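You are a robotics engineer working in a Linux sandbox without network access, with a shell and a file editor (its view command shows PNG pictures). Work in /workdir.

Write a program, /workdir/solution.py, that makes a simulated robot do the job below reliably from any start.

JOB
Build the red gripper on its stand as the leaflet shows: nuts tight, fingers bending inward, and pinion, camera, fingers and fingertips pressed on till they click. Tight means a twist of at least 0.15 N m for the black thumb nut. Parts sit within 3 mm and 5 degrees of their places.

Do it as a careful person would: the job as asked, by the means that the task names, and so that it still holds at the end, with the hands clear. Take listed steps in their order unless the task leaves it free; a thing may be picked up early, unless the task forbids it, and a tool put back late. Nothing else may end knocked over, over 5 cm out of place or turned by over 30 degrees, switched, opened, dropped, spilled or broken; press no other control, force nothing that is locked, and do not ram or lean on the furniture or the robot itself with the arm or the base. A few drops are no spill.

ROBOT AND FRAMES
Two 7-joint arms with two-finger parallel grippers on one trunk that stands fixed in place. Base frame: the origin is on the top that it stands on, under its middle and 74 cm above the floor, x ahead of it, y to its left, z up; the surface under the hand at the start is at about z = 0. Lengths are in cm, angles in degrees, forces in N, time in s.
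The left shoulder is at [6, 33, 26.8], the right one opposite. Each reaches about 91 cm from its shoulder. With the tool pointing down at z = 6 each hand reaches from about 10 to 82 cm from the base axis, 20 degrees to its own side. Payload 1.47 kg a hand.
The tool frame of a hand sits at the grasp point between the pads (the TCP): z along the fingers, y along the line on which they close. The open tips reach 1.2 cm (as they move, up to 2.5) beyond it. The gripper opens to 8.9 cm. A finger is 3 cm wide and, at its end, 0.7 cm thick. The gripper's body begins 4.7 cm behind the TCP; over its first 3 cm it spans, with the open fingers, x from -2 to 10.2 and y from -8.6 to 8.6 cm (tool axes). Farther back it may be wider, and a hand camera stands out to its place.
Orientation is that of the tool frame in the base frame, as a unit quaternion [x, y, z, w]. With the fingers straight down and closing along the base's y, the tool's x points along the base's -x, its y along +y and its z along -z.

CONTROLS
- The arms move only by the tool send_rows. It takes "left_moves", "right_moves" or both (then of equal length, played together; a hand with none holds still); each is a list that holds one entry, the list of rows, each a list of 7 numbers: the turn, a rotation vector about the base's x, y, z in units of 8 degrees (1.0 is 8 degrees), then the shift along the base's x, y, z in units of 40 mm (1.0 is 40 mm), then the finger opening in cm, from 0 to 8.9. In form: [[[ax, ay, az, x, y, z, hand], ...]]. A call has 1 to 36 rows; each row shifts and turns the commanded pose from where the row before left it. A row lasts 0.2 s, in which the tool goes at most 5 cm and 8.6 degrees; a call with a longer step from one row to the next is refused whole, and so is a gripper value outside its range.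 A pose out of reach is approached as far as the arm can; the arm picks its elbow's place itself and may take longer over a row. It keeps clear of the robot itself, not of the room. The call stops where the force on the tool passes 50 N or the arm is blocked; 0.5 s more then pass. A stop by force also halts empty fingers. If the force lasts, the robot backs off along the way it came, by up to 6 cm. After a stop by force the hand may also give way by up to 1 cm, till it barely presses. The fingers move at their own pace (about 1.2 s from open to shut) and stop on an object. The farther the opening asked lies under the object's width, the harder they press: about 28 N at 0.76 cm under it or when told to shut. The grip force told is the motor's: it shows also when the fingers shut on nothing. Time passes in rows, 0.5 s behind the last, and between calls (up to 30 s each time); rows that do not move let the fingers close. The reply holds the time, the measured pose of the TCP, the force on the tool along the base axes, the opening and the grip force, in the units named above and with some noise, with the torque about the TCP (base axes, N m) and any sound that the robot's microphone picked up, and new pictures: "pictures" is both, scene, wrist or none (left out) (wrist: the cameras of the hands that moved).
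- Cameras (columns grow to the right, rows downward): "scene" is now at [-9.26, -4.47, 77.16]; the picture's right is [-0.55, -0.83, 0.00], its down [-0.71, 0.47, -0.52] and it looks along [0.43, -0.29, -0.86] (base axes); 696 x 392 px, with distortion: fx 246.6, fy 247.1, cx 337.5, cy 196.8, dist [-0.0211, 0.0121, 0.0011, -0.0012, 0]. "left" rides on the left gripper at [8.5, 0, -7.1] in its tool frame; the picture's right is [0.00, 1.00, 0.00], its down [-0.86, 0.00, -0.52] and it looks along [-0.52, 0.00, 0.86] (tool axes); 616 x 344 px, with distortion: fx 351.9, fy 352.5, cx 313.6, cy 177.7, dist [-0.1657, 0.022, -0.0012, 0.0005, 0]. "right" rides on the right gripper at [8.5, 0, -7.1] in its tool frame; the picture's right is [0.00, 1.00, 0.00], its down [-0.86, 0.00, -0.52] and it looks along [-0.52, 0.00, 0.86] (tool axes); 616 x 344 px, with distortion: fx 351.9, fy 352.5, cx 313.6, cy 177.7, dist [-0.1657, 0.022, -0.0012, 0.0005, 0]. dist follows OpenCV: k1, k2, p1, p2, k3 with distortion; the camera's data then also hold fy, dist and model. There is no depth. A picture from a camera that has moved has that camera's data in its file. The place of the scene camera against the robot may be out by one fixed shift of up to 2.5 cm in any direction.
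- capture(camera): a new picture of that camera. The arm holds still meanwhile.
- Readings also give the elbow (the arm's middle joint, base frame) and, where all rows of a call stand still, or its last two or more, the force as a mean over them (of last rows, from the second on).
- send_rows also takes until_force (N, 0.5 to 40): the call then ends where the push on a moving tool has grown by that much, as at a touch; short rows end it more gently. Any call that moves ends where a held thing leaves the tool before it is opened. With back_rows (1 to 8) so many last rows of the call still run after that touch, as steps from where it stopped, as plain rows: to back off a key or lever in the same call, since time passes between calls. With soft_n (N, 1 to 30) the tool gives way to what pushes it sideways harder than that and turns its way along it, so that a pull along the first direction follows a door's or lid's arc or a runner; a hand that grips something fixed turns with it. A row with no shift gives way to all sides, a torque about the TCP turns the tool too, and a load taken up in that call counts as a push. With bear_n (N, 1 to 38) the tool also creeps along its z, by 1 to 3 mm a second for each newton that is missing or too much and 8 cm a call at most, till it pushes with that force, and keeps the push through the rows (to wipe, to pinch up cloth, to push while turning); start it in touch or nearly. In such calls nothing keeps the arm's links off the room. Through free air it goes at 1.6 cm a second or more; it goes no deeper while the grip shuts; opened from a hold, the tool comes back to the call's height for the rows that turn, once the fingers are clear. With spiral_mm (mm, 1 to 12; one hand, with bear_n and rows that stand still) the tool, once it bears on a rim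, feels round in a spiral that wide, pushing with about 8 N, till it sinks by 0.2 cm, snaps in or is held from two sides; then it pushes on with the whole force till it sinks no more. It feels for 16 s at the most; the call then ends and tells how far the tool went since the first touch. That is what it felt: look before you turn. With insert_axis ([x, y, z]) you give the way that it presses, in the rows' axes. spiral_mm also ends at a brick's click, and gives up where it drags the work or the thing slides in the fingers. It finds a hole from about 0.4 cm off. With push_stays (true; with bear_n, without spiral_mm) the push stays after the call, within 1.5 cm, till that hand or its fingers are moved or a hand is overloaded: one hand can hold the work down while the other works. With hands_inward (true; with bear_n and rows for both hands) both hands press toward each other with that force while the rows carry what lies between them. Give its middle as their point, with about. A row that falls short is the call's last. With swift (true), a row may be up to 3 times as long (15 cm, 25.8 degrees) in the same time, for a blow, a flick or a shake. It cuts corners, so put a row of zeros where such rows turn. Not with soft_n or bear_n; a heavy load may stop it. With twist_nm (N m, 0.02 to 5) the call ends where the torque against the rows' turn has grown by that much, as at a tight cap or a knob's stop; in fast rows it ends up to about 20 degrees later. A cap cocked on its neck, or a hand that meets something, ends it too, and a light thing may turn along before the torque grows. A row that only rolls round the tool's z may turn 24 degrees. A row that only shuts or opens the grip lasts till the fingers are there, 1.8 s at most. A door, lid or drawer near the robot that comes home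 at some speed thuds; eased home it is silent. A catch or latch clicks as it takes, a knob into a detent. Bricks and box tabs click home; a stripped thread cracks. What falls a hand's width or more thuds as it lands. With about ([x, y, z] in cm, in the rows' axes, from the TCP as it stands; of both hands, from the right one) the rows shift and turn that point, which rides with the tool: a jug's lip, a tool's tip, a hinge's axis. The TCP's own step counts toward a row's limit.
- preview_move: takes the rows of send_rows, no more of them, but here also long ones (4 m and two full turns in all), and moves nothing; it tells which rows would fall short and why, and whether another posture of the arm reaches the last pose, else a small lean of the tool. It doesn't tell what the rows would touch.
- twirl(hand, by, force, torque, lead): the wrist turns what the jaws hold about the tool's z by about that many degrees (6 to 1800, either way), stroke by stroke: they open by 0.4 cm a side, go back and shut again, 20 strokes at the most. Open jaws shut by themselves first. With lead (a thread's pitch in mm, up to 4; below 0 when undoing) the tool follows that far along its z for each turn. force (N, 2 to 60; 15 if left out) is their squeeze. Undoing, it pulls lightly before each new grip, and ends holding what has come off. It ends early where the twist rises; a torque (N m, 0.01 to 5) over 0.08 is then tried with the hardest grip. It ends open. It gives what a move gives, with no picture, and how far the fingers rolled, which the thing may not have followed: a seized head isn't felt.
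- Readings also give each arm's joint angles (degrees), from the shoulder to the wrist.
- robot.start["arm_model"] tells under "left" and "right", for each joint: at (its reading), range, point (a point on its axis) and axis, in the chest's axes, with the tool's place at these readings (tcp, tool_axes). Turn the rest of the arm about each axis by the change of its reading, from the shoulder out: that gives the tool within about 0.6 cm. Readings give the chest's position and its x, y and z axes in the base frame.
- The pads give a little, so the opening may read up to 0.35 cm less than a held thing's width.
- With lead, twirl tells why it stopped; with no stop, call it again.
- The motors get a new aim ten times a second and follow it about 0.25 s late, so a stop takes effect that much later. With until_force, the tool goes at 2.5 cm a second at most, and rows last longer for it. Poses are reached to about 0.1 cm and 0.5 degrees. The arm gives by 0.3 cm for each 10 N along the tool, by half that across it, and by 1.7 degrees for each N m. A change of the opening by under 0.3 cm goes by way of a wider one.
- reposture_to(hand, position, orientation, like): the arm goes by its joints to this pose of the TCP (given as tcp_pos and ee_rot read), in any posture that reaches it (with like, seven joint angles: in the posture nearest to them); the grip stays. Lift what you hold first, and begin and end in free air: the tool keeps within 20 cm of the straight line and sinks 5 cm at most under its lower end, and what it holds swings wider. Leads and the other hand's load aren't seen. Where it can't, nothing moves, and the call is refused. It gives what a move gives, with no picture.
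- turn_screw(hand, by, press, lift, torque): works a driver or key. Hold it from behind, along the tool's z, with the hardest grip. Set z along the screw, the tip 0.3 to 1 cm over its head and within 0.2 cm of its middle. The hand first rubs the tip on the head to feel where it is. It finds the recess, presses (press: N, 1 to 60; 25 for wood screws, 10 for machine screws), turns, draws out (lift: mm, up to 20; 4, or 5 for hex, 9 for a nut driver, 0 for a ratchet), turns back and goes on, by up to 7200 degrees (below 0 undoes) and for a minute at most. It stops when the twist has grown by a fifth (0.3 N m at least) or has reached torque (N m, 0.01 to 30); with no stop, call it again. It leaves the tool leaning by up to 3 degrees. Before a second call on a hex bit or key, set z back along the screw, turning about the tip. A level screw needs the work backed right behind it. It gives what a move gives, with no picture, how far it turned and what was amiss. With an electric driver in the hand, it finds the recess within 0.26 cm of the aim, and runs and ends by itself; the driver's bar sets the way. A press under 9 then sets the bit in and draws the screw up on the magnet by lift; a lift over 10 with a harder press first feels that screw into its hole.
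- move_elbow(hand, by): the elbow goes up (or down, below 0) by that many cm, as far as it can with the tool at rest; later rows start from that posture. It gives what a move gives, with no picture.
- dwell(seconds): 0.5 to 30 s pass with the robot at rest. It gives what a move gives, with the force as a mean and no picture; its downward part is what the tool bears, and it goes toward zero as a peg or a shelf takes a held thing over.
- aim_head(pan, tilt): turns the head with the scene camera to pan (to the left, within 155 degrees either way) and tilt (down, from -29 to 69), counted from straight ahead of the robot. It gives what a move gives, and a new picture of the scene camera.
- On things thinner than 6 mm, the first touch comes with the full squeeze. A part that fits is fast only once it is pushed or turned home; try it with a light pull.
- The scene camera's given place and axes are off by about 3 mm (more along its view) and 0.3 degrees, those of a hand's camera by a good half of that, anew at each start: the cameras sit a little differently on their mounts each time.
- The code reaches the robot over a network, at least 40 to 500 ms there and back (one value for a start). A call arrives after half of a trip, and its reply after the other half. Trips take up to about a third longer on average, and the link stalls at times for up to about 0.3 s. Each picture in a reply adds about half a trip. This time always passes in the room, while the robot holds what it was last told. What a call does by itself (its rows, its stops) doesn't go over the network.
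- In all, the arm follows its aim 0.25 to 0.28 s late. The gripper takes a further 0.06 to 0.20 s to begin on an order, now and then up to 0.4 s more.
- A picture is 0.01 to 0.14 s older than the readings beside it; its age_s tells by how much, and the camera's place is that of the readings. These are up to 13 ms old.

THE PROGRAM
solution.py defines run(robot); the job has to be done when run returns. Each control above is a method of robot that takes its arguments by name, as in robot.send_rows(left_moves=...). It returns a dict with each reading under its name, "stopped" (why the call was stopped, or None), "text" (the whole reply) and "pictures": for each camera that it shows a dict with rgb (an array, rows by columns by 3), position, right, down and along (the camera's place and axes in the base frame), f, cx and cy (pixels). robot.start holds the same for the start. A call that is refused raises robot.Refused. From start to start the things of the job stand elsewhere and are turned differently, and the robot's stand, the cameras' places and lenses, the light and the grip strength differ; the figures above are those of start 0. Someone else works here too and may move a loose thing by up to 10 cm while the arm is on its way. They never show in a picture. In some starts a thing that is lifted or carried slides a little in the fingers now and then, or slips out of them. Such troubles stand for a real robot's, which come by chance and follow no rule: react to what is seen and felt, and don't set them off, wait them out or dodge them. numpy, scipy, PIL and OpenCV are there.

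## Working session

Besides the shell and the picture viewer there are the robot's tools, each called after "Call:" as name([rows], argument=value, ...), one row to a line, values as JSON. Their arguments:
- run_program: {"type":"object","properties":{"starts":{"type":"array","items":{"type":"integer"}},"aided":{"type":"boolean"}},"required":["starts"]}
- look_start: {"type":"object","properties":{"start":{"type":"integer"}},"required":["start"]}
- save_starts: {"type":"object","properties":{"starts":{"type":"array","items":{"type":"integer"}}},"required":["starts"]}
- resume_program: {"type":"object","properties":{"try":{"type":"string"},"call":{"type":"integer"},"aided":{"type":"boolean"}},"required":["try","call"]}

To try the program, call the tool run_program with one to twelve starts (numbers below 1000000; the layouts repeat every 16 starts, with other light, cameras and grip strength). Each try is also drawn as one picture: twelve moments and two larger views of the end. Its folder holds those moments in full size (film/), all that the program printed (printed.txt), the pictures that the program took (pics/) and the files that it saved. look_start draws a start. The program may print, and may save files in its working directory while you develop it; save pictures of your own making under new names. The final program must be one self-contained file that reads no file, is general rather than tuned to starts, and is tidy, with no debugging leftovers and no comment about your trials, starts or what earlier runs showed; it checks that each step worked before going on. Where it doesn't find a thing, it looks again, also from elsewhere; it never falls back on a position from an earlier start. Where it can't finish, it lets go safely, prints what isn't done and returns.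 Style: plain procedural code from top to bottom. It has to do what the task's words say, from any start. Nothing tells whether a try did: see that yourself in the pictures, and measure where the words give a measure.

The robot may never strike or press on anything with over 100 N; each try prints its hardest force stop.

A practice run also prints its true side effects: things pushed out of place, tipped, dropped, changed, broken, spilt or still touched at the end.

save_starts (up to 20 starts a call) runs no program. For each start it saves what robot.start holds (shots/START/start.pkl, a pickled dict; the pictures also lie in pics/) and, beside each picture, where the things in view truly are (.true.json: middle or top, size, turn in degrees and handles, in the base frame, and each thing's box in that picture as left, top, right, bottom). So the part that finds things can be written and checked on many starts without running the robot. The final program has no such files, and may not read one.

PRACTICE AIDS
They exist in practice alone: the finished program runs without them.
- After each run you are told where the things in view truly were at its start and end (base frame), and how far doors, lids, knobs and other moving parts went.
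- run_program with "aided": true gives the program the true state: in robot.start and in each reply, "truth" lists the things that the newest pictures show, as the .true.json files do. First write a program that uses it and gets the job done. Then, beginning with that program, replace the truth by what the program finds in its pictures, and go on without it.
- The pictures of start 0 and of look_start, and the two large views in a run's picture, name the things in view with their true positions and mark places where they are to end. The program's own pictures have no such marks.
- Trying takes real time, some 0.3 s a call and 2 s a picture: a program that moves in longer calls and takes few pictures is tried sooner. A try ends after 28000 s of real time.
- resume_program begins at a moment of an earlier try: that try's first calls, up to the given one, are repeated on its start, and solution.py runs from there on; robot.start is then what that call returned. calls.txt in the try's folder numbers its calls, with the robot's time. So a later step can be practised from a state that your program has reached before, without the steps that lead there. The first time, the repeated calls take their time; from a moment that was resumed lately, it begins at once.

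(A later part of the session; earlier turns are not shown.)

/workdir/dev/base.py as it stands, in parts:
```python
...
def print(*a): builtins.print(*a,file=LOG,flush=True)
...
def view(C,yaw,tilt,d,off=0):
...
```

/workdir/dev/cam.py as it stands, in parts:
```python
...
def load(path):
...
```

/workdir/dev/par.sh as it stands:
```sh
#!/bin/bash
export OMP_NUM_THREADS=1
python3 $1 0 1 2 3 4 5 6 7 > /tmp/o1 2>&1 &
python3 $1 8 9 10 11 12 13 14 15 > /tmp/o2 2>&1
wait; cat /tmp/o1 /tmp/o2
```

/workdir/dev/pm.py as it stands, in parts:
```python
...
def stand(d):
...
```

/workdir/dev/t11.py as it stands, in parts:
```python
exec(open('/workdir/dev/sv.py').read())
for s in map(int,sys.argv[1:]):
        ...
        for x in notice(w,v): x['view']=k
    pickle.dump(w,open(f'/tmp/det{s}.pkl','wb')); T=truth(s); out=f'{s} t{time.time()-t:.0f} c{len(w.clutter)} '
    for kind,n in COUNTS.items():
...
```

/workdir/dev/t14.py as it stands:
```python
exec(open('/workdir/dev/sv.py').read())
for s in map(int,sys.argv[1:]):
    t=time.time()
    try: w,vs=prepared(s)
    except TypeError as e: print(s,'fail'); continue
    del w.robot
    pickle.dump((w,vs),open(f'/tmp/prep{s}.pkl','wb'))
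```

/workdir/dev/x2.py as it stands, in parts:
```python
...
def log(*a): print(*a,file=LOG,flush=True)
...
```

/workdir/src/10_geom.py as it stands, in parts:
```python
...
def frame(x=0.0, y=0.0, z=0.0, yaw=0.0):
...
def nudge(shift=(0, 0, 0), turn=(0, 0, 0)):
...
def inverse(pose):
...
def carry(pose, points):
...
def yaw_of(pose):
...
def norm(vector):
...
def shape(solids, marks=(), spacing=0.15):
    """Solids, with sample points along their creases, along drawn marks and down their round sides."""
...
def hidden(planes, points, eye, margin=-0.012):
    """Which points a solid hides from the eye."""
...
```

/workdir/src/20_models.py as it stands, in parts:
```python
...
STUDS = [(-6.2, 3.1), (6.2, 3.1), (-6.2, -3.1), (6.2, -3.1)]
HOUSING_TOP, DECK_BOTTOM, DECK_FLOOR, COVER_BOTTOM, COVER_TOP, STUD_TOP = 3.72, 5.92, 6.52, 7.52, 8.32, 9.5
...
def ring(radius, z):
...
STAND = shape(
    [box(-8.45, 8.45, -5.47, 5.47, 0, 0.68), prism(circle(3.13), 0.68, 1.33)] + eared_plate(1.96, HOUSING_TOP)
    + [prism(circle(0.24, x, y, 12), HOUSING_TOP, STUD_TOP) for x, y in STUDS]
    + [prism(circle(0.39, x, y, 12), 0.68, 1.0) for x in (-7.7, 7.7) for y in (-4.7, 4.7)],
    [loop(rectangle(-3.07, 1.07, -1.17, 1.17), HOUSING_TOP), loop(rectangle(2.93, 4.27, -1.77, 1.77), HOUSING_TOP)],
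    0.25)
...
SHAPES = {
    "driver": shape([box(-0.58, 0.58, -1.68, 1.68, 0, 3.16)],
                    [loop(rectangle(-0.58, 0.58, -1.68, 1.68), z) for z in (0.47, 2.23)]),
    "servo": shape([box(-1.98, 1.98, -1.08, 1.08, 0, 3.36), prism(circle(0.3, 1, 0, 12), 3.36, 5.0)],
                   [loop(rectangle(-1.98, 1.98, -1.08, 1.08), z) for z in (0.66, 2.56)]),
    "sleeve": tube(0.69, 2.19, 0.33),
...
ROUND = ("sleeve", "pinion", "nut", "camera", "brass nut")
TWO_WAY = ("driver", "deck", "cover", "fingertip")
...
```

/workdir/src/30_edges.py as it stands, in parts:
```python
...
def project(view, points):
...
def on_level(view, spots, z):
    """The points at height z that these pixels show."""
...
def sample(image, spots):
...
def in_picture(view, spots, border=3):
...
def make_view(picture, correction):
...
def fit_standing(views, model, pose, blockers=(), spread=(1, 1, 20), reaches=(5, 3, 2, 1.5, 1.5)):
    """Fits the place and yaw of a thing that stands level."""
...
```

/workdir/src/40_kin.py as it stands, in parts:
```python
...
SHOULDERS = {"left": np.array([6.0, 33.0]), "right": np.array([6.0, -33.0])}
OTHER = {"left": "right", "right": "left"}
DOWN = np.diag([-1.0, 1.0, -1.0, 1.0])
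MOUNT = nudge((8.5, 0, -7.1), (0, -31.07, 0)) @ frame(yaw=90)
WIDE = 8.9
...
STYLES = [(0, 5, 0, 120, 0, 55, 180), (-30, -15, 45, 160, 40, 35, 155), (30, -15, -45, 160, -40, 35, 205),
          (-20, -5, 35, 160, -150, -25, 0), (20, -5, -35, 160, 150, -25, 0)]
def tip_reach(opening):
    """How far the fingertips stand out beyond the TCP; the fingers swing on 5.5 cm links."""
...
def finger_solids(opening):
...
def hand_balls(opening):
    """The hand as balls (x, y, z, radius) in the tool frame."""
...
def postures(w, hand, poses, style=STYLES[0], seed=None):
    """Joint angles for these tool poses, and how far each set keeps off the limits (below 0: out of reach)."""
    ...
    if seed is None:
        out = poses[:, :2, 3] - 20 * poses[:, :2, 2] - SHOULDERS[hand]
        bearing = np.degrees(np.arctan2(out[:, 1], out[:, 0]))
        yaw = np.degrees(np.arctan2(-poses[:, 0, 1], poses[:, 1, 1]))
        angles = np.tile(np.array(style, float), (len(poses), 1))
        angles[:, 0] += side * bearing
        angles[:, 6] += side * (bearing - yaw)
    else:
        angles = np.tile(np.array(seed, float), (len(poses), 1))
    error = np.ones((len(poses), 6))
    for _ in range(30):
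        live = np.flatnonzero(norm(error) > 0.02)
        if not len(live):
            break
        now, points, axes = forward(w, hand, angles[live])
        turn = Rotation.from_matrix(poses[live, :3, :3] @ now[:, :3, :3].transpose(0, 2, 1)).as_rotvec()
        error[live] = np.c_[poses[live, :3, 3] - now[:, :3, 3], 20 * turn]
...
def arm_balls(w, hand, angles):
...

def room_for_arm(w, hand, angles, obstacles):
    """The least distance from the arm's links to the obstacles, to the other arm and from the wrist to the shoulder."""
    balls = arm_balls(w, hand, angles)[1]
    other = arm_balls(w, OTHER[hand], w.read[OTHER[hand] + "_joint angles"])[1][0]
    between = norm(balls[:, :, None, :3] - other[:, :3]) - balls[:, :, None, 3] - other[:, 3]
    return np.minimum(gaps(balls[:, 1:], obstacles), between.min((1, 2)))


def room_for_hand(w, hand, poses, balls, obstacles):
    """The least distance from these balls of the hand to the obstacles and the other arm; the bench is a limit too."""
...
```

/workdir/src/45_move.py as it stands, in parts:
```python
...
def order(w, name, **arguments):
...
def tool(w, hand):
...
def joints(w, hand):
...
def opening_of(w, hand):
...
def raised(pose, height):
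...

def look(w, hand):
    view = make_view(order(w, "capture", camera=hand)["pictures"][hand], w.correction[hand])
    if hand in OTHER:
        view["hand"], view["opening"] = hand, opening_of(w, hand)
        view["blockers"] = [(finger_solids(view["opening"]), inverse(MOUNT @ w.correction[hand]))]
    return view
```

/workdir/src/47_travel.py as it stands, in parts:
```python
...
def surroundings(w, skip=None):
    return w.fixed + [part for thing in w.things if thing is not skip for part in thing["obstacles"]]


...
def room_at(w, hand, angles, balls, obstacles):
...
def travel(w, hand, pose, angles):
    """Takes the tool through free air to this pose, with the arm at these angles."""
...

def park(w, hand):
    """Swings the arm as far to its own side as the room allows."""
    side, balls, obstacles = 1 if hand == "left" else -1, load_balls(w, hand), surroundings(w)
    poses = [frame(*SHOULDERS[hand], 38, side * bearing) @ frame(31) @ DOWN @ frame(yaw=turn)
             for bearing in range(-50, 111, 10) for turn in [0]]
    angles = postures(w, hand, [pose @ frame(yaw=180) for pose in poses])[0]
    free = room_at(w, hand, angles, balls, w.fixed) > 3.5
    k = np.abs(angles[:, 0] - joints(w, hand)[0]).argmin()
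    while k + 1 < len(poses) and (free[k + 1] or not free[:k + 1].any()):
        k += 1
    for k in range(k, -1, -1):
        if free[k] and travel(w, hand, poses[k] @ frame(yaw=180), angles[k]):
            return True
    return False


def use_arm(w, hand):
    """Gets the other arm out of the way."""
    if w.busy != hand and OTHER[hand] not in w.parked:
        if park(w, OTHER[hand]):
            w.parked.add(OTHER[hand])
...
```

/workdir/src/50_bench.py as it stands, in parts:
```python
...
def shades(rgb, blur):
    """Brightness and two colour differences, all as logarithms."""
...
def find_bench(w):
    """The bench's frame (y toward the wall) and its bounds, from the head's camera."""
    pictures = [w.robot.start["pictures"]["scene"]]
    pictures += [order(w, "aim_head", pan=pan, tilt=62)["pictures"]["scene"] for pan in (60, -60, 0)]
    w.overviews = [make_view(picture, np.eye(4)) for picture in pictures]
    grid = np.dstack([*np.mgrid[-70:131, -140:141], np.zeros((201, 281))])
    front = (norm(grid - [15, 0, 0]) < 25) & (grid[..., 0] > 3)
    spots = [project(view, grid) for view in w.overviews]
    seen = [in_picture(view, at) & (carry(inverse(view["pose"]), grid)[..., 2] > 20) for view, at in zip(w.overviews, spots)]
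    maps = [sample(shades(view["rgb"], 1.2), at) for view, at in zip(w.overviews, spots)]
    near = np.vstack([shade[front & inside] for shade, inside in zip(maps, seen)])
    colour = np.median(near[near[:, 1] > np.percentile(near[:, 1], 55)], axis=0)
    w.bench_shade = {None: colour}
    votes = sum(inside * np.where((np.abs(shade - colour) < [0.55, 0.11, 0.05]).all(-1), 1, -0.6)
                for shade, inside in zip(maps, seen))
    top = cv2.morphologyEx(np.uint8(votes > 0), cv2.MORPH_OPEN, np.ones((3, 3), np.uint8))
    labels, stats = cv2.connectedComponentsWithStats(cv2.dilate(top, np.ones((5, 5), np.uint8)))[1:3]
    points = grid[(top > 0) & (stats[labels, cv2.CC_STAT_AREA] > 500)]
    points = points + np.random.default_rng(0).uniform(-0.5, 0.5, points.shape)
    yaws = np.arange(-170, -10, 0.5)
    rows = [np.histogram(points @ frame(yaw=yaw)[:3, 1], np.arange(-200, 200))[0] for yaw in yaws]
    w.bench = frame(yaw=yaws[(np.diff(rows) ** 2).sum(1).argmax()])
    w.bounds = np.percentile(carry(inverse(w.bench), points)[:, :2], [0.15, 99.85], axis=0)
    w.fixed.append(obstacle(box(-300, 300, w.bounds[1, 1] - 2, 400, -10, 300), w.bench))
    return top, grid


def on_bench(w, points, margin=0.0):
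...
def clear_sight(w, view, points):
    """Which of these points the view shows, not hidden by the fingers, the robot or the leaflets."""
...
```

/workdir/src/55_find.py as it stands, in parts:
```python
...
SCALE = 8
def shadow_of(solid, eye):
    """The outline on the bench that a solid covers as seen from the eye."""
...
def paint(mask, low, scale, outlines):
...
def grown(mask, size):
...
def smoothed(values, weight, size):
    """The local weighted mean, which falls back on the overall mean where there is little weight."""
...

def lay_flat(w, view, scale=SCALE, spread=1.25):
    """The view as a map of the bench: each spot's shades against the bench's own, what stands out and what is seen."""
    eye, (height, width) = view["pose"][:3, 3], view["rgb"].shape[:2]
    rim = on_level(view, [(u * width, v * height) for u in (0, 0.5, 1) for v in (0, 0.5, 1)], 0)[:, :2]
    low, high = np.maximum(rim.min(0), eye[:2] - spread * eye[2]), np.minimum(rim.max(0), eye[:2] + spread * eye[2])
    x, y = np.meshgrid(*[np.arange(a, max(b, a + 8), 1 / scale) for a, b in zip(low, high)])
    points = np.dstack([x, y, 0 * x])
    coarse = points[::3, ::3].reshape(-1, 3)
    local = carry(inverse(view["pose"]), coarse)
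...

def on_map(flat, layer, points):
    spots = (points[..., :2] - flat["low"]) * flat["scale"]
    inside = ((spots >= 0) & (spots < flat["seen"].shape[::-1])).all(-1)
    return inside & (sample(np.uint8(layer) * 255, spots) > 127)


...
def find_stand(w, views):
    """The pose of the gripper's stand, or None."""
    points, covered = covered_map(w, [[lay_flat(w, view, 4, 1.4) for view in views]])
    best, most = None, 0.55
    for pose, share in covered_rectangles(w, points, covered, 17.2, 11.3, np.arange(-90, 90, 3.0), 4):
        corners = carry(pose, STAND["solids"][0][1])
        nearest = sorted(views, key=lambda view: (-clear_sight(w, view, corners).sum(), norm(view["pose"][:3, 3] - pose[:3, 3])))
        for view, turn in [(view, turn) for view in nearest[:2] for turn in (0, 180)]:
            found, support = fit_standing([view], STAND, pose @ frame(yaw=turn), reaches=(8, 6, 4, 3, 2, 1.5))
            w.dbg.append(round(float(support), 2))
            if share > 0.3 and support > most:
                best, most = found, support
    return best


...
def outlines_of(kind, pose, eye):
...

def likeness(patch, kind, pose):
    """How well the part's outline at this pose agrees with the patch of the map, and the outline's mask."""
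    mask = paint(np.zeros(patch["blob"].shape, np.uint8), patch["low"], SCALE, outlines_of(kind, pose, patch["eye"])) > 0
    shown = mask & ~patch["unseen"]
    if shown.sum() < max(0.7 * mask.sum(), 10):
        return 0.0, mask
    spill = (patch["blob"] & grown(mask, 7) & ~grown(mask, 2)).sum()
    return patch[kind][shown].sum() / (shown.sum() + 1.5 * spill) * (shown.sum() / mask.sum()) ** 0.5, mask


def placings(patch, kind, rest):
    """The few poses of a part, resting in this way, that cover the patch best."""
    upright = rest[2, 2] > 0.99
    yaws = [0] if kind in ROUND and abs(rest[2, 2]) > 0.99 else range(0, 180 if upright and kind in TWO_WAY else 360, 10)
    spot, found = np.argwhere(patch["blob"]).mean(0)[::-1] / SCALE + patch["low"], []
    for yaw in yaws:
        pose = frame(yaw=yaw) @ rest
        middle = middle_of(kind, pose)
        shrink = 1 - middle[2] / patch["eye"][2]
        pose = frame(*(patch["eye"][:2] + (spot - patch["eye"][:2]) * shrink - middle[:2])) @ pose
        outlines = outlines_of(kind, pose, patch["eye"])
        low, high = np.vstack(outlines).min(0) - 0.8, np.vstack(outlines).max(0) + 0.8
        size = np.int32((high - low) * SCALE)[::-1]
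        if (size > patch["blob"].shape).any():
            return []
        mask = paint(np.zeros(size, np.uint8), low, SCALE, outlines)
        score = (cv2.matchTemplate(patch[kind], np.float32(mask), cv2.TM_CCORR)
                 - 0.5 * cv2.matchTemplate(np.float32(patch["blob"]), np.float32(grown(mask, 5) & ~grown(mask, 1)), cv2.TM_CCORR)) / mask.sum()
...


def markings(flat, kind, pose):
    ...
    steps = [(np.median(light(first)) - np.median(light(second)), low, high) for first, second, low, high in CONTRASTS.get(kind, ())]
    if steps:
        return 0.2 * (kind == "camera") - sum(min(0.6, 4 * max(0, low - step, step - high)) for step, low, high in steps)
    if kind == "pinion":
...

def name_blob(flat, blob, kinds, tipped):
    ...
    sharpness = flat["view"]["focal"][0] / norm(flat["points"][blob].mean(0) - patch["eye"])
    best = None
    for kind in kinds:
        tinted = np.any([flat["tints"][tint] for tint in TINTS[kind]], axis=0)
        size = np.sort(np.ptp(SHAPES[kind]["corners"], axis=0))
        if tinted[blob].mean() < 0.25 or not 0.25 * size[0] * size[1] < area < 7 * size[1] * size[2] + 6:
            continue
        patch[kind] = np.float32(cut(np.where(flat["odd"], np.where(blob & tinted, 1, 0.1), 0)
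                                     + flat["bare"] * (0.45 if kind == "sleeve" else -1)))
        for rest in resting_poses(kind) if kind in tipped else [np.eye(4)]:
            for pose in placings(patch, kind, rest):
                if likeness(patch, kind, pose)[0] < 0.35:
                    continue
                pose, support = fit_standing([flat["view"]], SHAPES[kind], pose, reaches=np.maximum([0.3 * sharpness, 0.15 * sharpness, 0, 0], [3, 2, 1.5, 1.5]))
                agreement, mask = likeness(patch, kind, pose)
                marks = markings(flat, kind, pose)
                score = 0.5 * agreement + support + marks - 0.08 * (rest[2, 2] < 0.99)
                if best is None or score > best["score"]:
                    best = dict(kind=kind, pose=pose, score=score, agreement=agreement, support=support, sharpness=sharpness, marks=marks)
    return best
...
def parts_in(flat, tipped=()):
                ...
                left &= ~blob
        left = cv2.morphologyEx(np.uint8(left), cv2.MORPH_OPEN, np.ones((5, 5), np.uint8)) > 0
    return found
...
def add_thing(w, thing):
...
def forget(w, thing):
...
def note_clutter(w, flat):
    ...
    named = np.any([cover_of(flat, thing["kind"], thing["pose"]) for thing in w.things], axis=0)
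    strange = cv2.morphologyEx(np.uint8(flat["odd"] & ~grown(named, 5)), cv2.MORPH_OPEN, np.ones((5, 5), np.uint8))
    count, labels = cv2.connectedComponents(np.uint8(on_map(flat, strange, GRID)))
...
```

View /workdir/v/a.png

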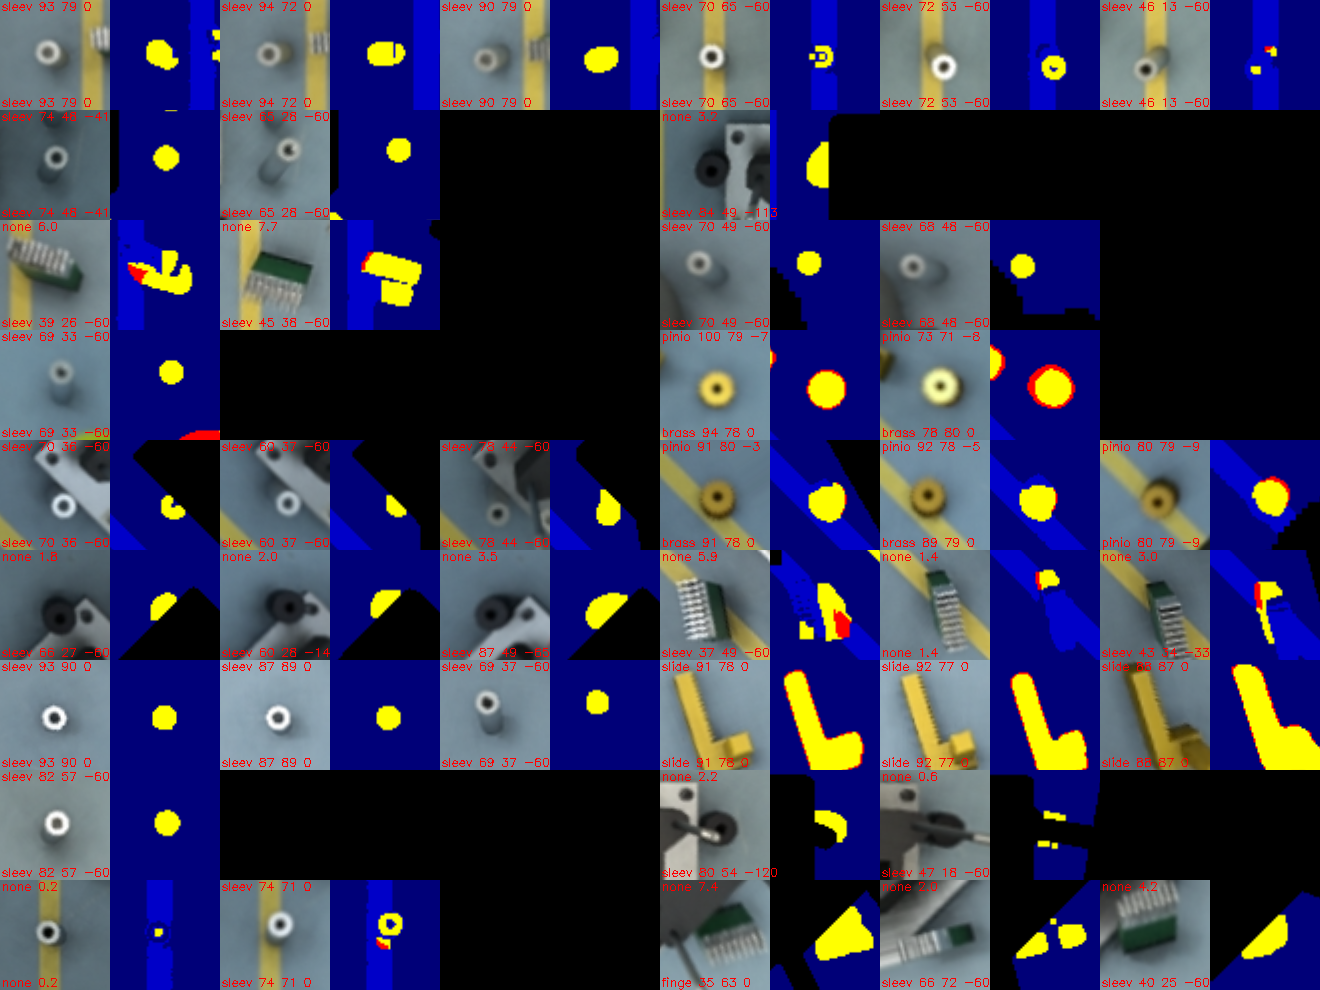

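```bash
cd /workdir && python3 - <<'E'
s=open('src/55_find.py').read()
a=s.index('def lay_flat'); b=s.index('def on_map')
s=s[:a]+'''def open_bench(w, view, points):
    """Which of these points on the bench the view shows well enough, with nothing of the robot or the room before them."""
    eye, local = view["pose"][:3, 3], carry(inverse(view["pose"]), points)
    seen = (local[:, 2] > 0.5 * norm(local)) & on_bench(w, points, 1.2)
    for planes, pose in view["blockers"]:
        back = inverse(pose)
        seen[seen] = ~hidden(planes, carry(back, local[seen]), back[:3, 3], 0.22)
    seen[seen] = ~hidden([thing["planes"] for thing in w.fixed if thing["low"][2] < 40], points[seen], eye, 0.35)
    rays = (points - eye) / norm(points - eye)[:, None]
    for ball in view.get("arms", ()):
        seen &= (norm(np.cross(ball[:3] - eye, rays)) > ball[3]) | (rays @ (ball[:3] - eye) < 0)
    return seen


def morph(mask, how, size):
    return cv2.morphologyEx(np.uint8(mask), how, np.ones((size, size), np.uint8)) > 0


def lay_flat(w, view, scale=SCALE, spread=1.25):
    """The view as a map of the bench: each spot's shades against the bench's own, what stands out and what is seen."""
    eye, (height, width) = view["pose"][:3, 3], view["rgb"].shape[:2]
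    radius = max(spread * eye[2], 28)
    rim = on_level(view, [(u * width, v * height) for u in (0, 0.5, 1) for v in (0, 0.5, 1)], 0)[:, :2]
    low, high = np.maximum(rim.min(0), eye[:2] - radius), np.minimum(rim.max(0), eye[:2] + radius)
    x, y = np.meshgrid(*[np.arange(a, max(b, a + 8), 1 / scale) for a, b in zip(low, high)])
    points = np.dstack([x, y, 0 * x])
    spots, coarse = project(view, points), points[::3, ::3]
    seen = open_bench(w, view, coarse.reshape(-1, 3)).reshape(coarse.shape[:2]).repeat(3, 0).repeat(3, 1)[:len(x), :x.shape[1]]
    seen &= in_picture(view, spots, 1) & (norm(points[..., :2] - eye[:2]) < radius)
    built = [thing for thing in w.things if thing.get("built")]
    drift = stand_drift(w, view) if built else np.eye(4)
    covers = [outline for thing in built for outline in outlines_of(thing["kind"], drift @ thing["pose"], eye)]
    seen &= ~grown(paint(np.zeros(seen.shape, np.uint8), low, scale, covers), int(0.25 * scale))

    view["light"] = shades(view["rgb"], 0.45)[..., 0].copy()
    shade = sample(shades(view["rgb"], 0.8), spots)
    plain = seen & (np.abs(shade - w.bench_shade[view.get("hand")]) < [0.55, 0.09, 0.045]).all(-1)
    for size, limits in ((4, [0.25, 0.09, 0.045]), (1.5, [0.16, 0.07, 0.04]), (1, 9)):
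        ground = smoothed(shade, ~grown(~plain, 1), size * scale)
        plain = seen & (np.abs(shade - ground) < limits).all(-1)
    shade -= ground
    light, blue, green = sample(view["light"], spots) - ground[..., 0], shade[..., 1], shade[..., 2]
    hue = np.hypot(blue / np.where(blue > 0, 0.2, 0.115), green / 0.1)
    hue *= hue > 0.3 * cv2.dilate(hue, np.ones((5, 5), np.uint8))
    odd = seen & (np.hypot(light / np.where(light > 0, 0.22, 0.5), hue) > 1)

    across = carry(inverse(w.bench), points)[..., 1]
    pale = odd & (blue < -0.65) & (green > 0.1) & (light > -0.2)
    band = np.abs(across - w.stripe) < 2
    stripe = np.median(shade[band & pale], axis=0) if (band & pale).sum() > 12 * scale ** 2 else np.array([0.1, -1.1, 0.3])
    share = np.clip(shade @ stripe / (stripe @ stripe), 0, 1.12)
    painted = band & odd & (np.abs(shade - share[..., None] * stripe) < [0.27, 0.12, 0.08]).all(-1)
    painted &= grown(painted & (share > 0.6), 2)
    odd = morph(morph(odd & ~painted & ~morph(grown(painted, 1), cv2.MORPH_OPEN, 7) | odd & ~painted & morph(odd & ~painted, cv2.MORPH_OPEN, 3), cv2.MORPH_CLOSE, 3), cv2.MORPH_OPEN, 3)

    grey = (blue > -0.5) & (blue < 0.2) & (np.abs(green + 0.03) < 0.18)
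    tints = {"red": (blue < -0.55) & (green < 0.2 * blue), "green": (green > 0.14) & (blue > -1.5 * green),
             "yellow": (blue < -0.55) & (green > -0.08 * blue) & (green < -0.6 * blue),
             "purple": (green < -0.15) & (blue > -0.1), "grey": grey, "dark": grey & (light < -0.2)}
    return dict(view=view, low=low, scale=scale, points=points, seen=seen, bare=seen & ~odd & ~painted, odd=odd,
                painted=painted & ~odd, tints=tints, pale=across[pale],
                blockers=[(SHAPES[thing["kind"]]["planes"], drift @ thing["pose"]) for thing in built])


def stand_drift(w, view):
    """The small shift between the stand's known place and where this view shows it."""
    if clear_sight(w, view, carry(w.stand, STAND["solids"][0][1])).sum() < 2:
        return np.eye(4)
    blockers = [(SHAPES[thing["kind"]]["planes"], thing["pose"]) for thing in w.things if thing.get("built")]
    pose, support = fit_standing([view], STAND, w.stand, blockers[1:], (0.2, 0.2, 0.2), (4, 2, 1.5))
    return pose @ inverse(w.stand) if support > 0.4 else np.eye(4)


'''+s[b:]
s=s.replace('''def likeness(patch, kind, pose):
    """How well the part's outline at this pose agrees with the patch of the map, and the outline's mask."""
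    mask = paint(np.zeros(patch["blob"].shape, np.uint8), patch["low"], SCALE, outlines_of(kind, pose, patch["eye"])) > 0
    shown = mask & ~patch["unseen"]
    if shown.sum() < max(0.7 * mask.sum(), 10):
        return 0.0, mask
    spill = (patch["blob"] & grown(mask, 7) & ~grown(mask, 2)).sum()
    return patch[kind][shown].sum() / (shown.sum() + 1.5 * spill) * (shown.sum() / mask.sum()) ** 0.5, mask
''','''def sure_outlines(kind, pose, eye):
    """The outlines that are sure to stand out; a sleeve's sides mirror the bench."""
    if kind == "sleeve" and abs(pose[2, 2]) > 0.99:
        return [shadow_of(max(carry(pose, SHAPES[kind]["solids"][0]), key=lambda end: end[0, 2]), eye)]
    return outlines_of(kind, pose, eye)


def likeness(patch, kind, pose):
    """How well the part's outline at this pose agrees with the patch of the map."""
    sure, whole = (paint(np.zeros(patch["blob"].shape, np.uint8), patch["low"], SCALE, outlines(kind, pose, patch["eye"])) > 0
                   for outlines in (sure_outlines, outlines_of))
    shown = sure & ~patch["unseen"]
    if shown.sum() < max(0.4 * sure.sum(), 10):
        return 0.0
    spill = (patch["blob"] & grown(whole, 7) & ~grown(whole, 2)).sum()
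    return patch[kind][shown].sum() / (shown.sum() + 1.5 * spill) * (shown.sum() / sure.sum()) ** 0.5
''')
s=s.replace('''        outlines = outlines_of(kind, pose, patch["eye"])
        low, high = np.vstack(outlines).min(0) - 0.8''','''        outlines = sure_outlines(kind, pose, patch["eye"])
        shrink = 1 - (2 * middle[2] if kind == "sleeve" else middle[2]) / patch["eye"][2]
        low, high = np.vstack(outlines).min(0) - 0.8''')
s=s.replace('likeness(patch, kind, pose)[0] < 0.35','likeness(patch, kind, pose) < 0.3').replace('agreement, mask = likeness','agreement = likeness')
s=s.replace('''(0.45 if kind == "sleeve" else -1)''','''(-0.3 if kind in ("sleeve", "driver") else -1)''')
s=s.replace('''fit_standing([flat["view"]], SHAPES[kind], pose, reaches=''','''fit_standing([flat["view"]], SHAPES[kind], pose, flat["blockers"], reaches=''')
s=s.replace('''    if steps:
        return 0.2''','''    if kind == "sleeve" and tinted("grey", ring(0.5, 2.19)) < 0.5:
        return -0.6
    if steps:
        return 0.2''')
s=s.replace('not 0.25 * size[0] * size[1] < area','not 0.2 * size[0] * size[1] < area')
s=s.replace('''left = cv2.morphologyEx(np.uint8(left), cv2.MORPH_OPEN, np.ones((5, 5), np.uint8)) > 0''','left = morph(left, cv2.MORPH_OPEN, 5)')
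s=s.replace('''cv2.morphologyEx(np.uint8(flat["odd"] & ~grown(named, 5)), cv2.MORPH_OPEN, np.ones((5, 5), np.uint8))''','''morph(flat["odd"] & ~grown(named, 5), cv2.MORPH_OPEN, 5)''')
open('src/55_find.py','w').write(s)
E
dev/par.sh dev/t11.py
```

```text
0 t15 c15  MISSING pinion WRONG pinion[31.1 -7. ] close camera 1.46/1.36
1 t13 c11 
2 t12 c13 
3 t14 c14  close camera 1.48/1.42
4 t12 c12  close camera 1.48/1.39
5 t11 c13 
6 t13 c16 
7 t11 c10  MISSING pinion WRONG pinion[43.6 37.9]
8 t11 c5  MISSING pinion WRONG pinion[33.4 33.5]
9 t14 c17 
10 t15 c14  WRONG sleeve[44.9 25.4] WRONG slider[49.7 18.4]
11 t12 c12  close camera 1.48/1.39
12 t13 c15  close camera 1.40/1.34
13 t13 c14 
14 t11 c18  MISSING pinion close camera 1.36/1.25
15 t9 c6 
```

```bash
cd /workdir
python3 - <<'E'
s=open('/workdir/src/40_kin.py').read()
s=s.replace('angles = np.tile(np.array(seed, float), (len(poses), 1))','angles = np.array(seed, float) + np.zeros((len(poses), 7))')
s=s.replace('w.read[OTHER[hand] + "_joint angles"])','resting(w, OTHER[hand]))')
s=s.replace('def room_for_arm(','''def resting(w, hand):
    """The angles at which this arm waits while the other works."""
    return w.rest.get(hand, w.read[hand + "_joint angles"])


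def room_for_arm(''')
open('/workdir/src/40_kin.py','w').write(s)
s=open('/workdir/src/47_travel.py').read()
s=s.replace('return w.fixed + [part','return w.fixed + w.clutter + [part')
a=s.index('def park')
s=s[:a]+'''def park(w, hand):
    """Swings the arm as far to its own side as the room allows."""
    side = 1 if hand == "left" else -1
    poses = [frame(*SHOULDERS[hand], 38, side * bearing) @ frame(31, 0, 0, 180) @ DOWN for bearing in range(-50, 111, 10)]
    angles = postures(w, hand, poses)[0]
    free = room_at(w, hand, angles, hand_balls(WIDE), w.fixed) > 3.5
    k = np.abs(angles[:, 0] - joints(w, hand)[0]).argmin()
    while k + 1 < len(poses) and (free[k + 1] or not free[:k + 1].any()):
        k += 1
    parked = any(free[k] and travel(w, hand, poses[k], angles[k]) for k in range(k, max(k - 4, -1), -1))
    w.rest[hand] = joints(w, hand)
    return parked


def use_arm(w, hand):
    """Gets the other arm out of the way."""
    if w.busy != hand:
        park(w, OTHER[hand])
    w.busy = hand
'''
open('/workdir/src/47_travel.py','w').write(s)
s=open('/workdir/src/45_move.py').read()
a=s.index('def look')
s=s[:a]+'''def look(w, hand):
    view = make_view(order(w, "capture", camera=hand)["pictures"][hand], w.correction[hand])
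    view.update(hand=hand, tool=view["told"] @ inverse(MOUNT),
                blockers=[(finger_solids(opening_of(w, hand)), inverse(MOUNT @ w.correction[hand]))])
    return view


def overview(w, picture):
    """A picture of the head's camera, with the arms that stand in its way as balls."""
    arms = [[*arm_balls(w, hand, joints(w, hand))[1][0], [*carry(tool(w, hand), [2, 0, -7]), 11], [*SHOULDERS[hand], 27, 9]]
            for hand in OTHER]
    return dict(make_view(picture, np.eye(4)), arms=np.vstack(arms))
'''
open('/workdir/src/45_move.py','w').write(s)
s=open('/workdir/src/50_bench.py').read()
s=s.replace('[make_view(picture, np.eye(4)) for picture in pictures]','[overview(w, picture) for picture in pictures]').replace('    return top, grid\n','')
open('/workdir/src/50_bench.py','w').write(s)
s=open('/workdir/src/55_find.py').read()
s=s.replace('            w.dbg.append(round(float(support), 2))\n','')
s=s.replace('''    best = None
    for kind in kinds:''','''    best, scores = None, {}
    for kind in kinds:''')
s=s.replace('''                if best is None or score > best["score"]:
                    best = dict(kind=kind, pose=pose, score=score,''','''                scores[kind] = max(score, scores.get(kind, 0))
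                if best is None or score > best["score"]:
                    best = dict(kind=kind, pose=pose, scores=scores, score=score,''')
open('/workdir/src/55_find.py','w').write(s)
E
cat > src/60_grasp.py <<'E'


# ---------------------------------------------------------------- choosing a grip and a stance

# For each part: the point that goes between the pads, its widths there along x and y (0: no grip that way),
# and how high over its foot the fingertips must stay when it is put in.
GRIPS = {"driver": ((0, 0, 2.1), (1.16, 3.36), 1.4), "servo": ((0, 0, 2.3), (3.96, 2.16), 1.4),
         "sleeve": ((0, 0, 1.4), (1.38, 1.38), 0.2), "deck": ((0, 0, 1.0), (0, 5.0), 0.2),
         "pinion": ((0, 0, 0.45), (2.05, 2.05), 0.15), "slider": ((0, 0, 2.0), (1.18, 1.18), 1.15),
         "cover": ((0, 0, 0.4), (0, 5.0), 0.15), "nut": ((0, 0, 1.5), (2.0, 2.0), 0.2),
         "camera": ((0, 0, 1.0), (2.14, 2.14), 0.2), "finger": ((0, 0, 1.2), (0, 2.16), 0.2),
         "fingertip": ((0, 0, 1.1), (1.48, 2.06), 0.2)}


def grips_on(kind, pose, leans=(0, 15, -15, 30, -30)):
    """Tool poses that grip the part at this pose; those with the same key hold it alike."""
    point, widths, floor = GRIPS[kind]
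    if kind in ROUND:
        ways = [(yaw, 0, 0) for yaw in range(0, 360, 15)]
    else:
        ways = [(yaw_of(pose) + 90 * (axis - 1) + turn, axis, 0 if kind in TWO_WAY else turn)
                for axis in (0, 1) if widths[axis] for turn in (0, 180)]
    grips = []
    for yaw, axis, turn in ways:
        tip = tip_reach(widths[axis])
        for lean in leans:
            grip = (frame(*carry(pose, point), yaw) @ DOWN @ nudge(turn=(0, lean, 0))
                    @ frame(0.8 * np.clip(lean / 15, -1, 1), 0, 0.8 - tip))
            lowest = carry(grip, [[-1.55, 0, tip], [1.55, 0, tip]])[:, 2].min()
            grips.append(dict(pose=raised(grip, max(0, pose[2, 3] + floor - lowest)), width=widths[axis],
                              key=(lean, axis, turn), cost=abs(lean) / 5 + (widths[axis] > min(filter(None, widths)) + 1) * 4))
    return grips


def stances(w, hand, grips, skip=None, rise=7.0, slack=1.0):
    """The ways in which this arm can come straight down to these grips, the easiest first."""
    obstacles, found = surroundings(w, skip), []
    for width in {grip["width"] for grip in grips}:
        chosen, balls = [grip for grip in grips if grip["width"] == width], hand_balls(width + slack)
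        poses = np.array([grip["pose"] for grip in chosen])
        room = np.min([room_for_hand(w, hand, raised(poses, up), balls, obstacles) for up in (0, 0.7, 1.6, 3, 5)], axis=0)
        rises = rise + np.array([0, 2, 4, 7, 11])
        lofty = np.array([room_for_hand(w, hand, raised(poses, up), balls, obstacles) > 2 for up in rises])
        tops = np.array([raised(pose, up) for pose, up in zip(poses, rises[lofty.argmax(0)])])
        live = np.flatnonzero((room > 0.08) & (norm(poses[:, :2, 3] - SHOULDERS[hand]) < 88))
        for style, penalty in zip(STYLES, (0, 5, 5, 7, 7)):
            if not len(live):
                break
            low, low_spare = postures(w, hand, poses[live], style)
            high, high_spare = postures(w, hand, tops[live], seed=low)
            spare = np.minimum(low_spare, high_spare)
            clear = np.minimum(room_for_arm(w, hand, low, obstacles), room_for_arm(w, hand, high, obstacles))
            good = (spare > 3) & (clear > 0.8)
            for k, index in zip(np.flatnonzero(good), live[good]):
                cost = (chosen[index]["cost"] + penalty + 1 / (room[index] + 0.2) + 12 / spare[k] + 1 / clear[k]
                        + (0 if lofty[:, index].any() else 5))
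                found.append(dict(chosen[index], hand=hand, cost=cost, room=room[index], angles=low[k], top=tops[index],
                                  top_angles=high[k], style=style))
            live = live[~good]
    return sorted(found, key=lambda stance: stance["cost"] + effort(w, hand, stance["top_angles"]))


def effort(w, hand, angles):
    return np.abs((angles - joints(w, hand)) * [1, 1, 1, 1, 1, 1, 0.4]).max() / 100 + 2 * (hand != w.busy)


def mounting_costs(w, step):
    """For each hand and way of holding the part, how hard it is to put it in."""
    grips, costs = grips_on(step["kind"], goal_of(step), (0,) if step["kind"] == "nut" else (0, 15, -15)), {}
    for hand in OTHER:
        for stance in stances(w, hand, grips, rise=step["depth"] + 3, slack=0.7):
            costs[hand, stance["key"]] = min(stance["cost"], costs.get((hand, stance["key"]), 99))
    return costs


def direct_picks(w, thing, pose, costs):
    """Stances that take the part from this pose in a grip with which it can be put in."""
    grips = grips_on(thing["kind"], pose)
    found = [stance for hand in OTHER for stance in stances(w, hand, [grip for grip in grips if (hand, grip["key"]) in costs], thing)]
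    return sorted(found, key=lambda stance: stance["cost"] + costs[stance["hand"], stance["key"]] + effort(w, stance["hand"], stance["top_angles"]))


def goal_of(step):
    return step["base"]["pose"] @ step["offset"]


def leaflet_steps(stand):
    """The leaflet's steps: each part, what it goes onto and where, and how far it slides on."""
    def step(kind, base, offset, depth):
        return dict(kind=kind, base=base, offset=offset, depth=depth)

    servo = step("servo", stand, frame(-1, 0, HOUSING_TOP - 1.2), 1.2)
    deck = step("deck", stand, frame(z=DECK_BOTTOM), STUD_TOP - DECK_BOTTOM)
    sliders = [step("slider", deck, frame(yaw=yaw) @ frame(-3.5, 0, DECK_FLOOR - DECK_BOTTOM), 1.0) for yaw in (0, 180)]
    cover = step("cover", stand, frame(z=COVER_BOTTOM), 2.05)
    fingers = [step("finger", slider, frame(z=COVER_TOP - DECK_FLOOR), 1.22) for slider in sliders]
    return [step("driver", stand, frame(3.6, 0, HOUSING_TOP - 1.2), 1.2), servo,
            *[step("sleeve", stand, frame(x, y, HOUSING_TOP), STUD_TOP - HOUSING_TOP) for x, y in STUDS],
            deck, step("pinion", servo, frame(1, 0, DECK_FLOOR - HOUSING_TOP + 1.2), 1.0), *sliders, cover,
            *[step("nut", stand, frame(x, y, COVER_TOP), STUD_TOP - COVER_TOP) for x, y in STUDS],
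            step("camera", cover, frame(z=0.79), 0.64), *fingers,
            *[step("fingertip", finger, frame(1.11, 0, 4.37), 1.33) for finger in fingers]]
E
cat > dev/t19.py <<'E'
exec(open('/workdir/dev/sv.py').read())
for s in map(int,sys.argv[1:]):
    w=pickle.load(open(f'/tmp/det{s}.pkl','rb')); w.busy='left'; w.rest={}; t0=time.time()
    for h,side in (('left',1),('right',-1)):
        w.rest[OTHER[h]]=w.rest.get(OTHER[h],postures(w,OTHER[h],frame(*SHOULDERS[OTHER[h]],38,-side*60)@frame(31,0,0,180)@DOWN)[0][0])
        poses=[frame(*SHOULDERS[h],38,side*b)@frame(31,0,0,180)@DOWN for b in range(-50,111,10)]; a=postures(w,h,poses)[0]
        free=room_at(w,h,a,hand_balls(WIDE),w.fixed)>3.5; k=free.argmax()
        while k+1<len(a) and free[k+1]: k+=1
        w.rest[h]=a[k]
    out=f'{s}:'
    for step in leaflet_steps(w.things[0]):
        costs=mounting_costs(w,step); L=sorted([x for x in w.things if x['kind']==step['kind'] and not x.get('built')],key=lambda x:-x['score']+.003*norm(x['pose'][:2,3]-w.stand[:2,3]))
        if not costs: out+=f" NOMOUNT-{step['kind']}"
        elif L:
            P=direct_picks(w,L[0],L[0]['pose'],costs)
            if P:
                p=P[0]; w.busy=p['hand']; c=costs[p['hand'],p['key']]
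                if p['cost']>3.5 or c>4: out+=f" {step['kind']}[{p['hand'][0]} st{STYLES.index(p['style'])} l{p['key'][0]} {p['cost']:.0f}+{c:.0f}]"
            else:
                A=[x for h in OTHER for x in stances(w,h,grips_on(step['kind'],L[0]['pose']),L[0])]
                out+=f" {'RESTAGE' if A else 'NOPICK'}-{step['kind']}{L[0]['pose'][:2,3].round()}"
        if L: forget(w,L[0])
        step.update(pose=goal_of(step),built=True); add_thing(w,step)
    print(out,f'{time.time()-t0:.0f}s')
E
dev/par.sh dev/t11.py >/dev/null; dev/par.sh dev/t19.py
```

```text
0: driver[r st0 l-15 7+6] sleeve[r st3 l-15 14+5] sleeve[r st4 l0 14+2] sleeve[r st0 l0 3+5] sleeve[r st3 l0 14+2] slider[r st3 l0 14+2] nut[r st0 l0 4+2] RESTAGE-nut[ 10. -42.] finger[r st0 l-15 7+7] 7s
1: driver[l st3 l0 9+3] sleeve[r st0 l15 4+5] sleeve[l st3 l0 14+3] sleeve[l st4 l0 10+2] slider[r st1 l0 6+1] nut[l st1 l0 6+2] nut[l st3 l0 16+2] camera[l st0 l-15 4+6] 6s
2: sleeve[r st0 l-15 4+5] sleeve[r st1 l-15 11+5] slider[l st4 l0 9+2] finger[l st3 l-15 14+6] fingertip[l st0 l-15 4+5] 5s
3: servo[r st3 l0 14+4] sleeve[l st0 l15 4+5] NOPICK-nut[ 23. -34.] nut[r st0 l0 1+4] finger[r st3 l0 14+3] 7s
4: driver[l st0 l-15 9+10] sleeve[l st0 l-15 4+6] sleeve[l st0 l-15 5+5] RESTAGE-deck[ 2. 48.] pinion[l st0 l0 1+4] slider[l st0 l-15 5+12] nut[l st0 l0 1+9] camera[r st0 l0 4+3] NOPICK-finger[17. 10.] fingertip[r st0 l15 5+5] 6s
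5: sleeve[l st3 l-15 14+5] sleeve[r st0 l15 4+5] slider[r st1 l0 6+2] cover[l st0 l0 4+3] NOPICK-nut[22. 17.] finger[r st0 l-15 5+7] fingertip[l st4 l15 19+5] 7s
6: servo[l st1 l-15 15+6] NOPICK-sleeve[ 7. -4.] pinion[l st0 l15 4+6] RESTAGE-nut[ 21. -39.] finger[r st0 l-15 6+6] RESTAGE-fingertip[ 36. -32.] NOPICK-fingertip[ 11. -41.] 8s
7: servo[r st0 l-15 5+5] sleeve[r st0 l15 4+5] NOPICK-sleeve[66. 23.] fingertip[l st0 l-15 6+5] RESTAGE-fingertip[26. 24.] 6s
8: NOPICK-sleeve[21. 17.] NOPICK-slider[-11.   4.] nut[l st3 l0 14+2] NOPICK-nut[26.  7.] nut[l st1 l0 6+2] finger[l st0 l-15 5+6] finger[l st3 l0 15+3] fingertip[r st1 l-15 9+5] fingertip[r st0 l-15 4+5] 7s
9: driver[r st0 l0 1+4] servo[l st0 l-15 5+6] sleeve[r st0 l0 4+2] sleeve[l st0 l0 1+7] sleeve[r st0 l-15 5+5] pinion[r st3 l15 20+7] NOPICK-slider[16.  2.] nut[r st0 l0 1+4] RESTAGE-nut[ 23. -44.] finger[r st0 l-15 5+7] fingertip[r st3 l0 15+2] 8s
10: servo[l st3 l0 14+3] RESTAGE-slider[ 8. -5.] RESTAGE-nut[35. 11.] nut[l st3 l0 14+2] nut[l st1 l0 6+2] finger[r st0 l-15 6+5] fingertip[r st0 l15 4+5] 6s
11: servo[l st4 l-15 11+6] sleeve[r st1 l0 6+2] sleeve[l st0 l-15 4+6] NOPICK-pinion[10. 26.] RESTAGE-nut[  8. -22.] RESTAGE-nut[31. 11.] camera[l st4 l-15 13+6] finger[l st3 l0 14+4] fingertip[l st0 l15 4+5] 7s
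12: sleeve[l st3 l0 11+3] pinion[l st0 l-15 4+6] slider[r st3 l0 14+2] RESTAGE-nut[36. 16.] nut[l st1 l0 6+2] camera[r st1 l15 10+5] RESTAGE-fingertip[23. 14.] 6s
13: sleeve[l st0 l0 1+8] pinion[l st0 l15 5+6] nut[r st3 l0 14+2] nut[r st2 l0 10+4] camera[r st0 l-15 5+6] RESTAGE-finger[ 30. -40.] fingertip[r st0 l-15 6+5] 7s
14: servo[r st0 l0 7+2] sleeve[r st0 l-15 6+5] sleeve[r st1 l15 9+5] sleeve[l st0 l0 7+2] deck[r st0 l15 4+4] slider[r st3 l0 9+2] slider[l st1 l-15 12+5] nut[r st3 l0 15+2] finger[l st1 l0 6+3] RESTAGE-fingertip[27.  2.] fingertip[l st0 l-15 5+5] 5s
15: NOPICK-driver[36. 23.] sleeve[r st0 l-15 4+5] cover[l st0 l15 10+6] RESTAGE-nut[32.  9.] nut[r st0 l0 4+2] RESTAGE-nut[-6. -6.] camera[l st0 l15 4+6] 7s
```

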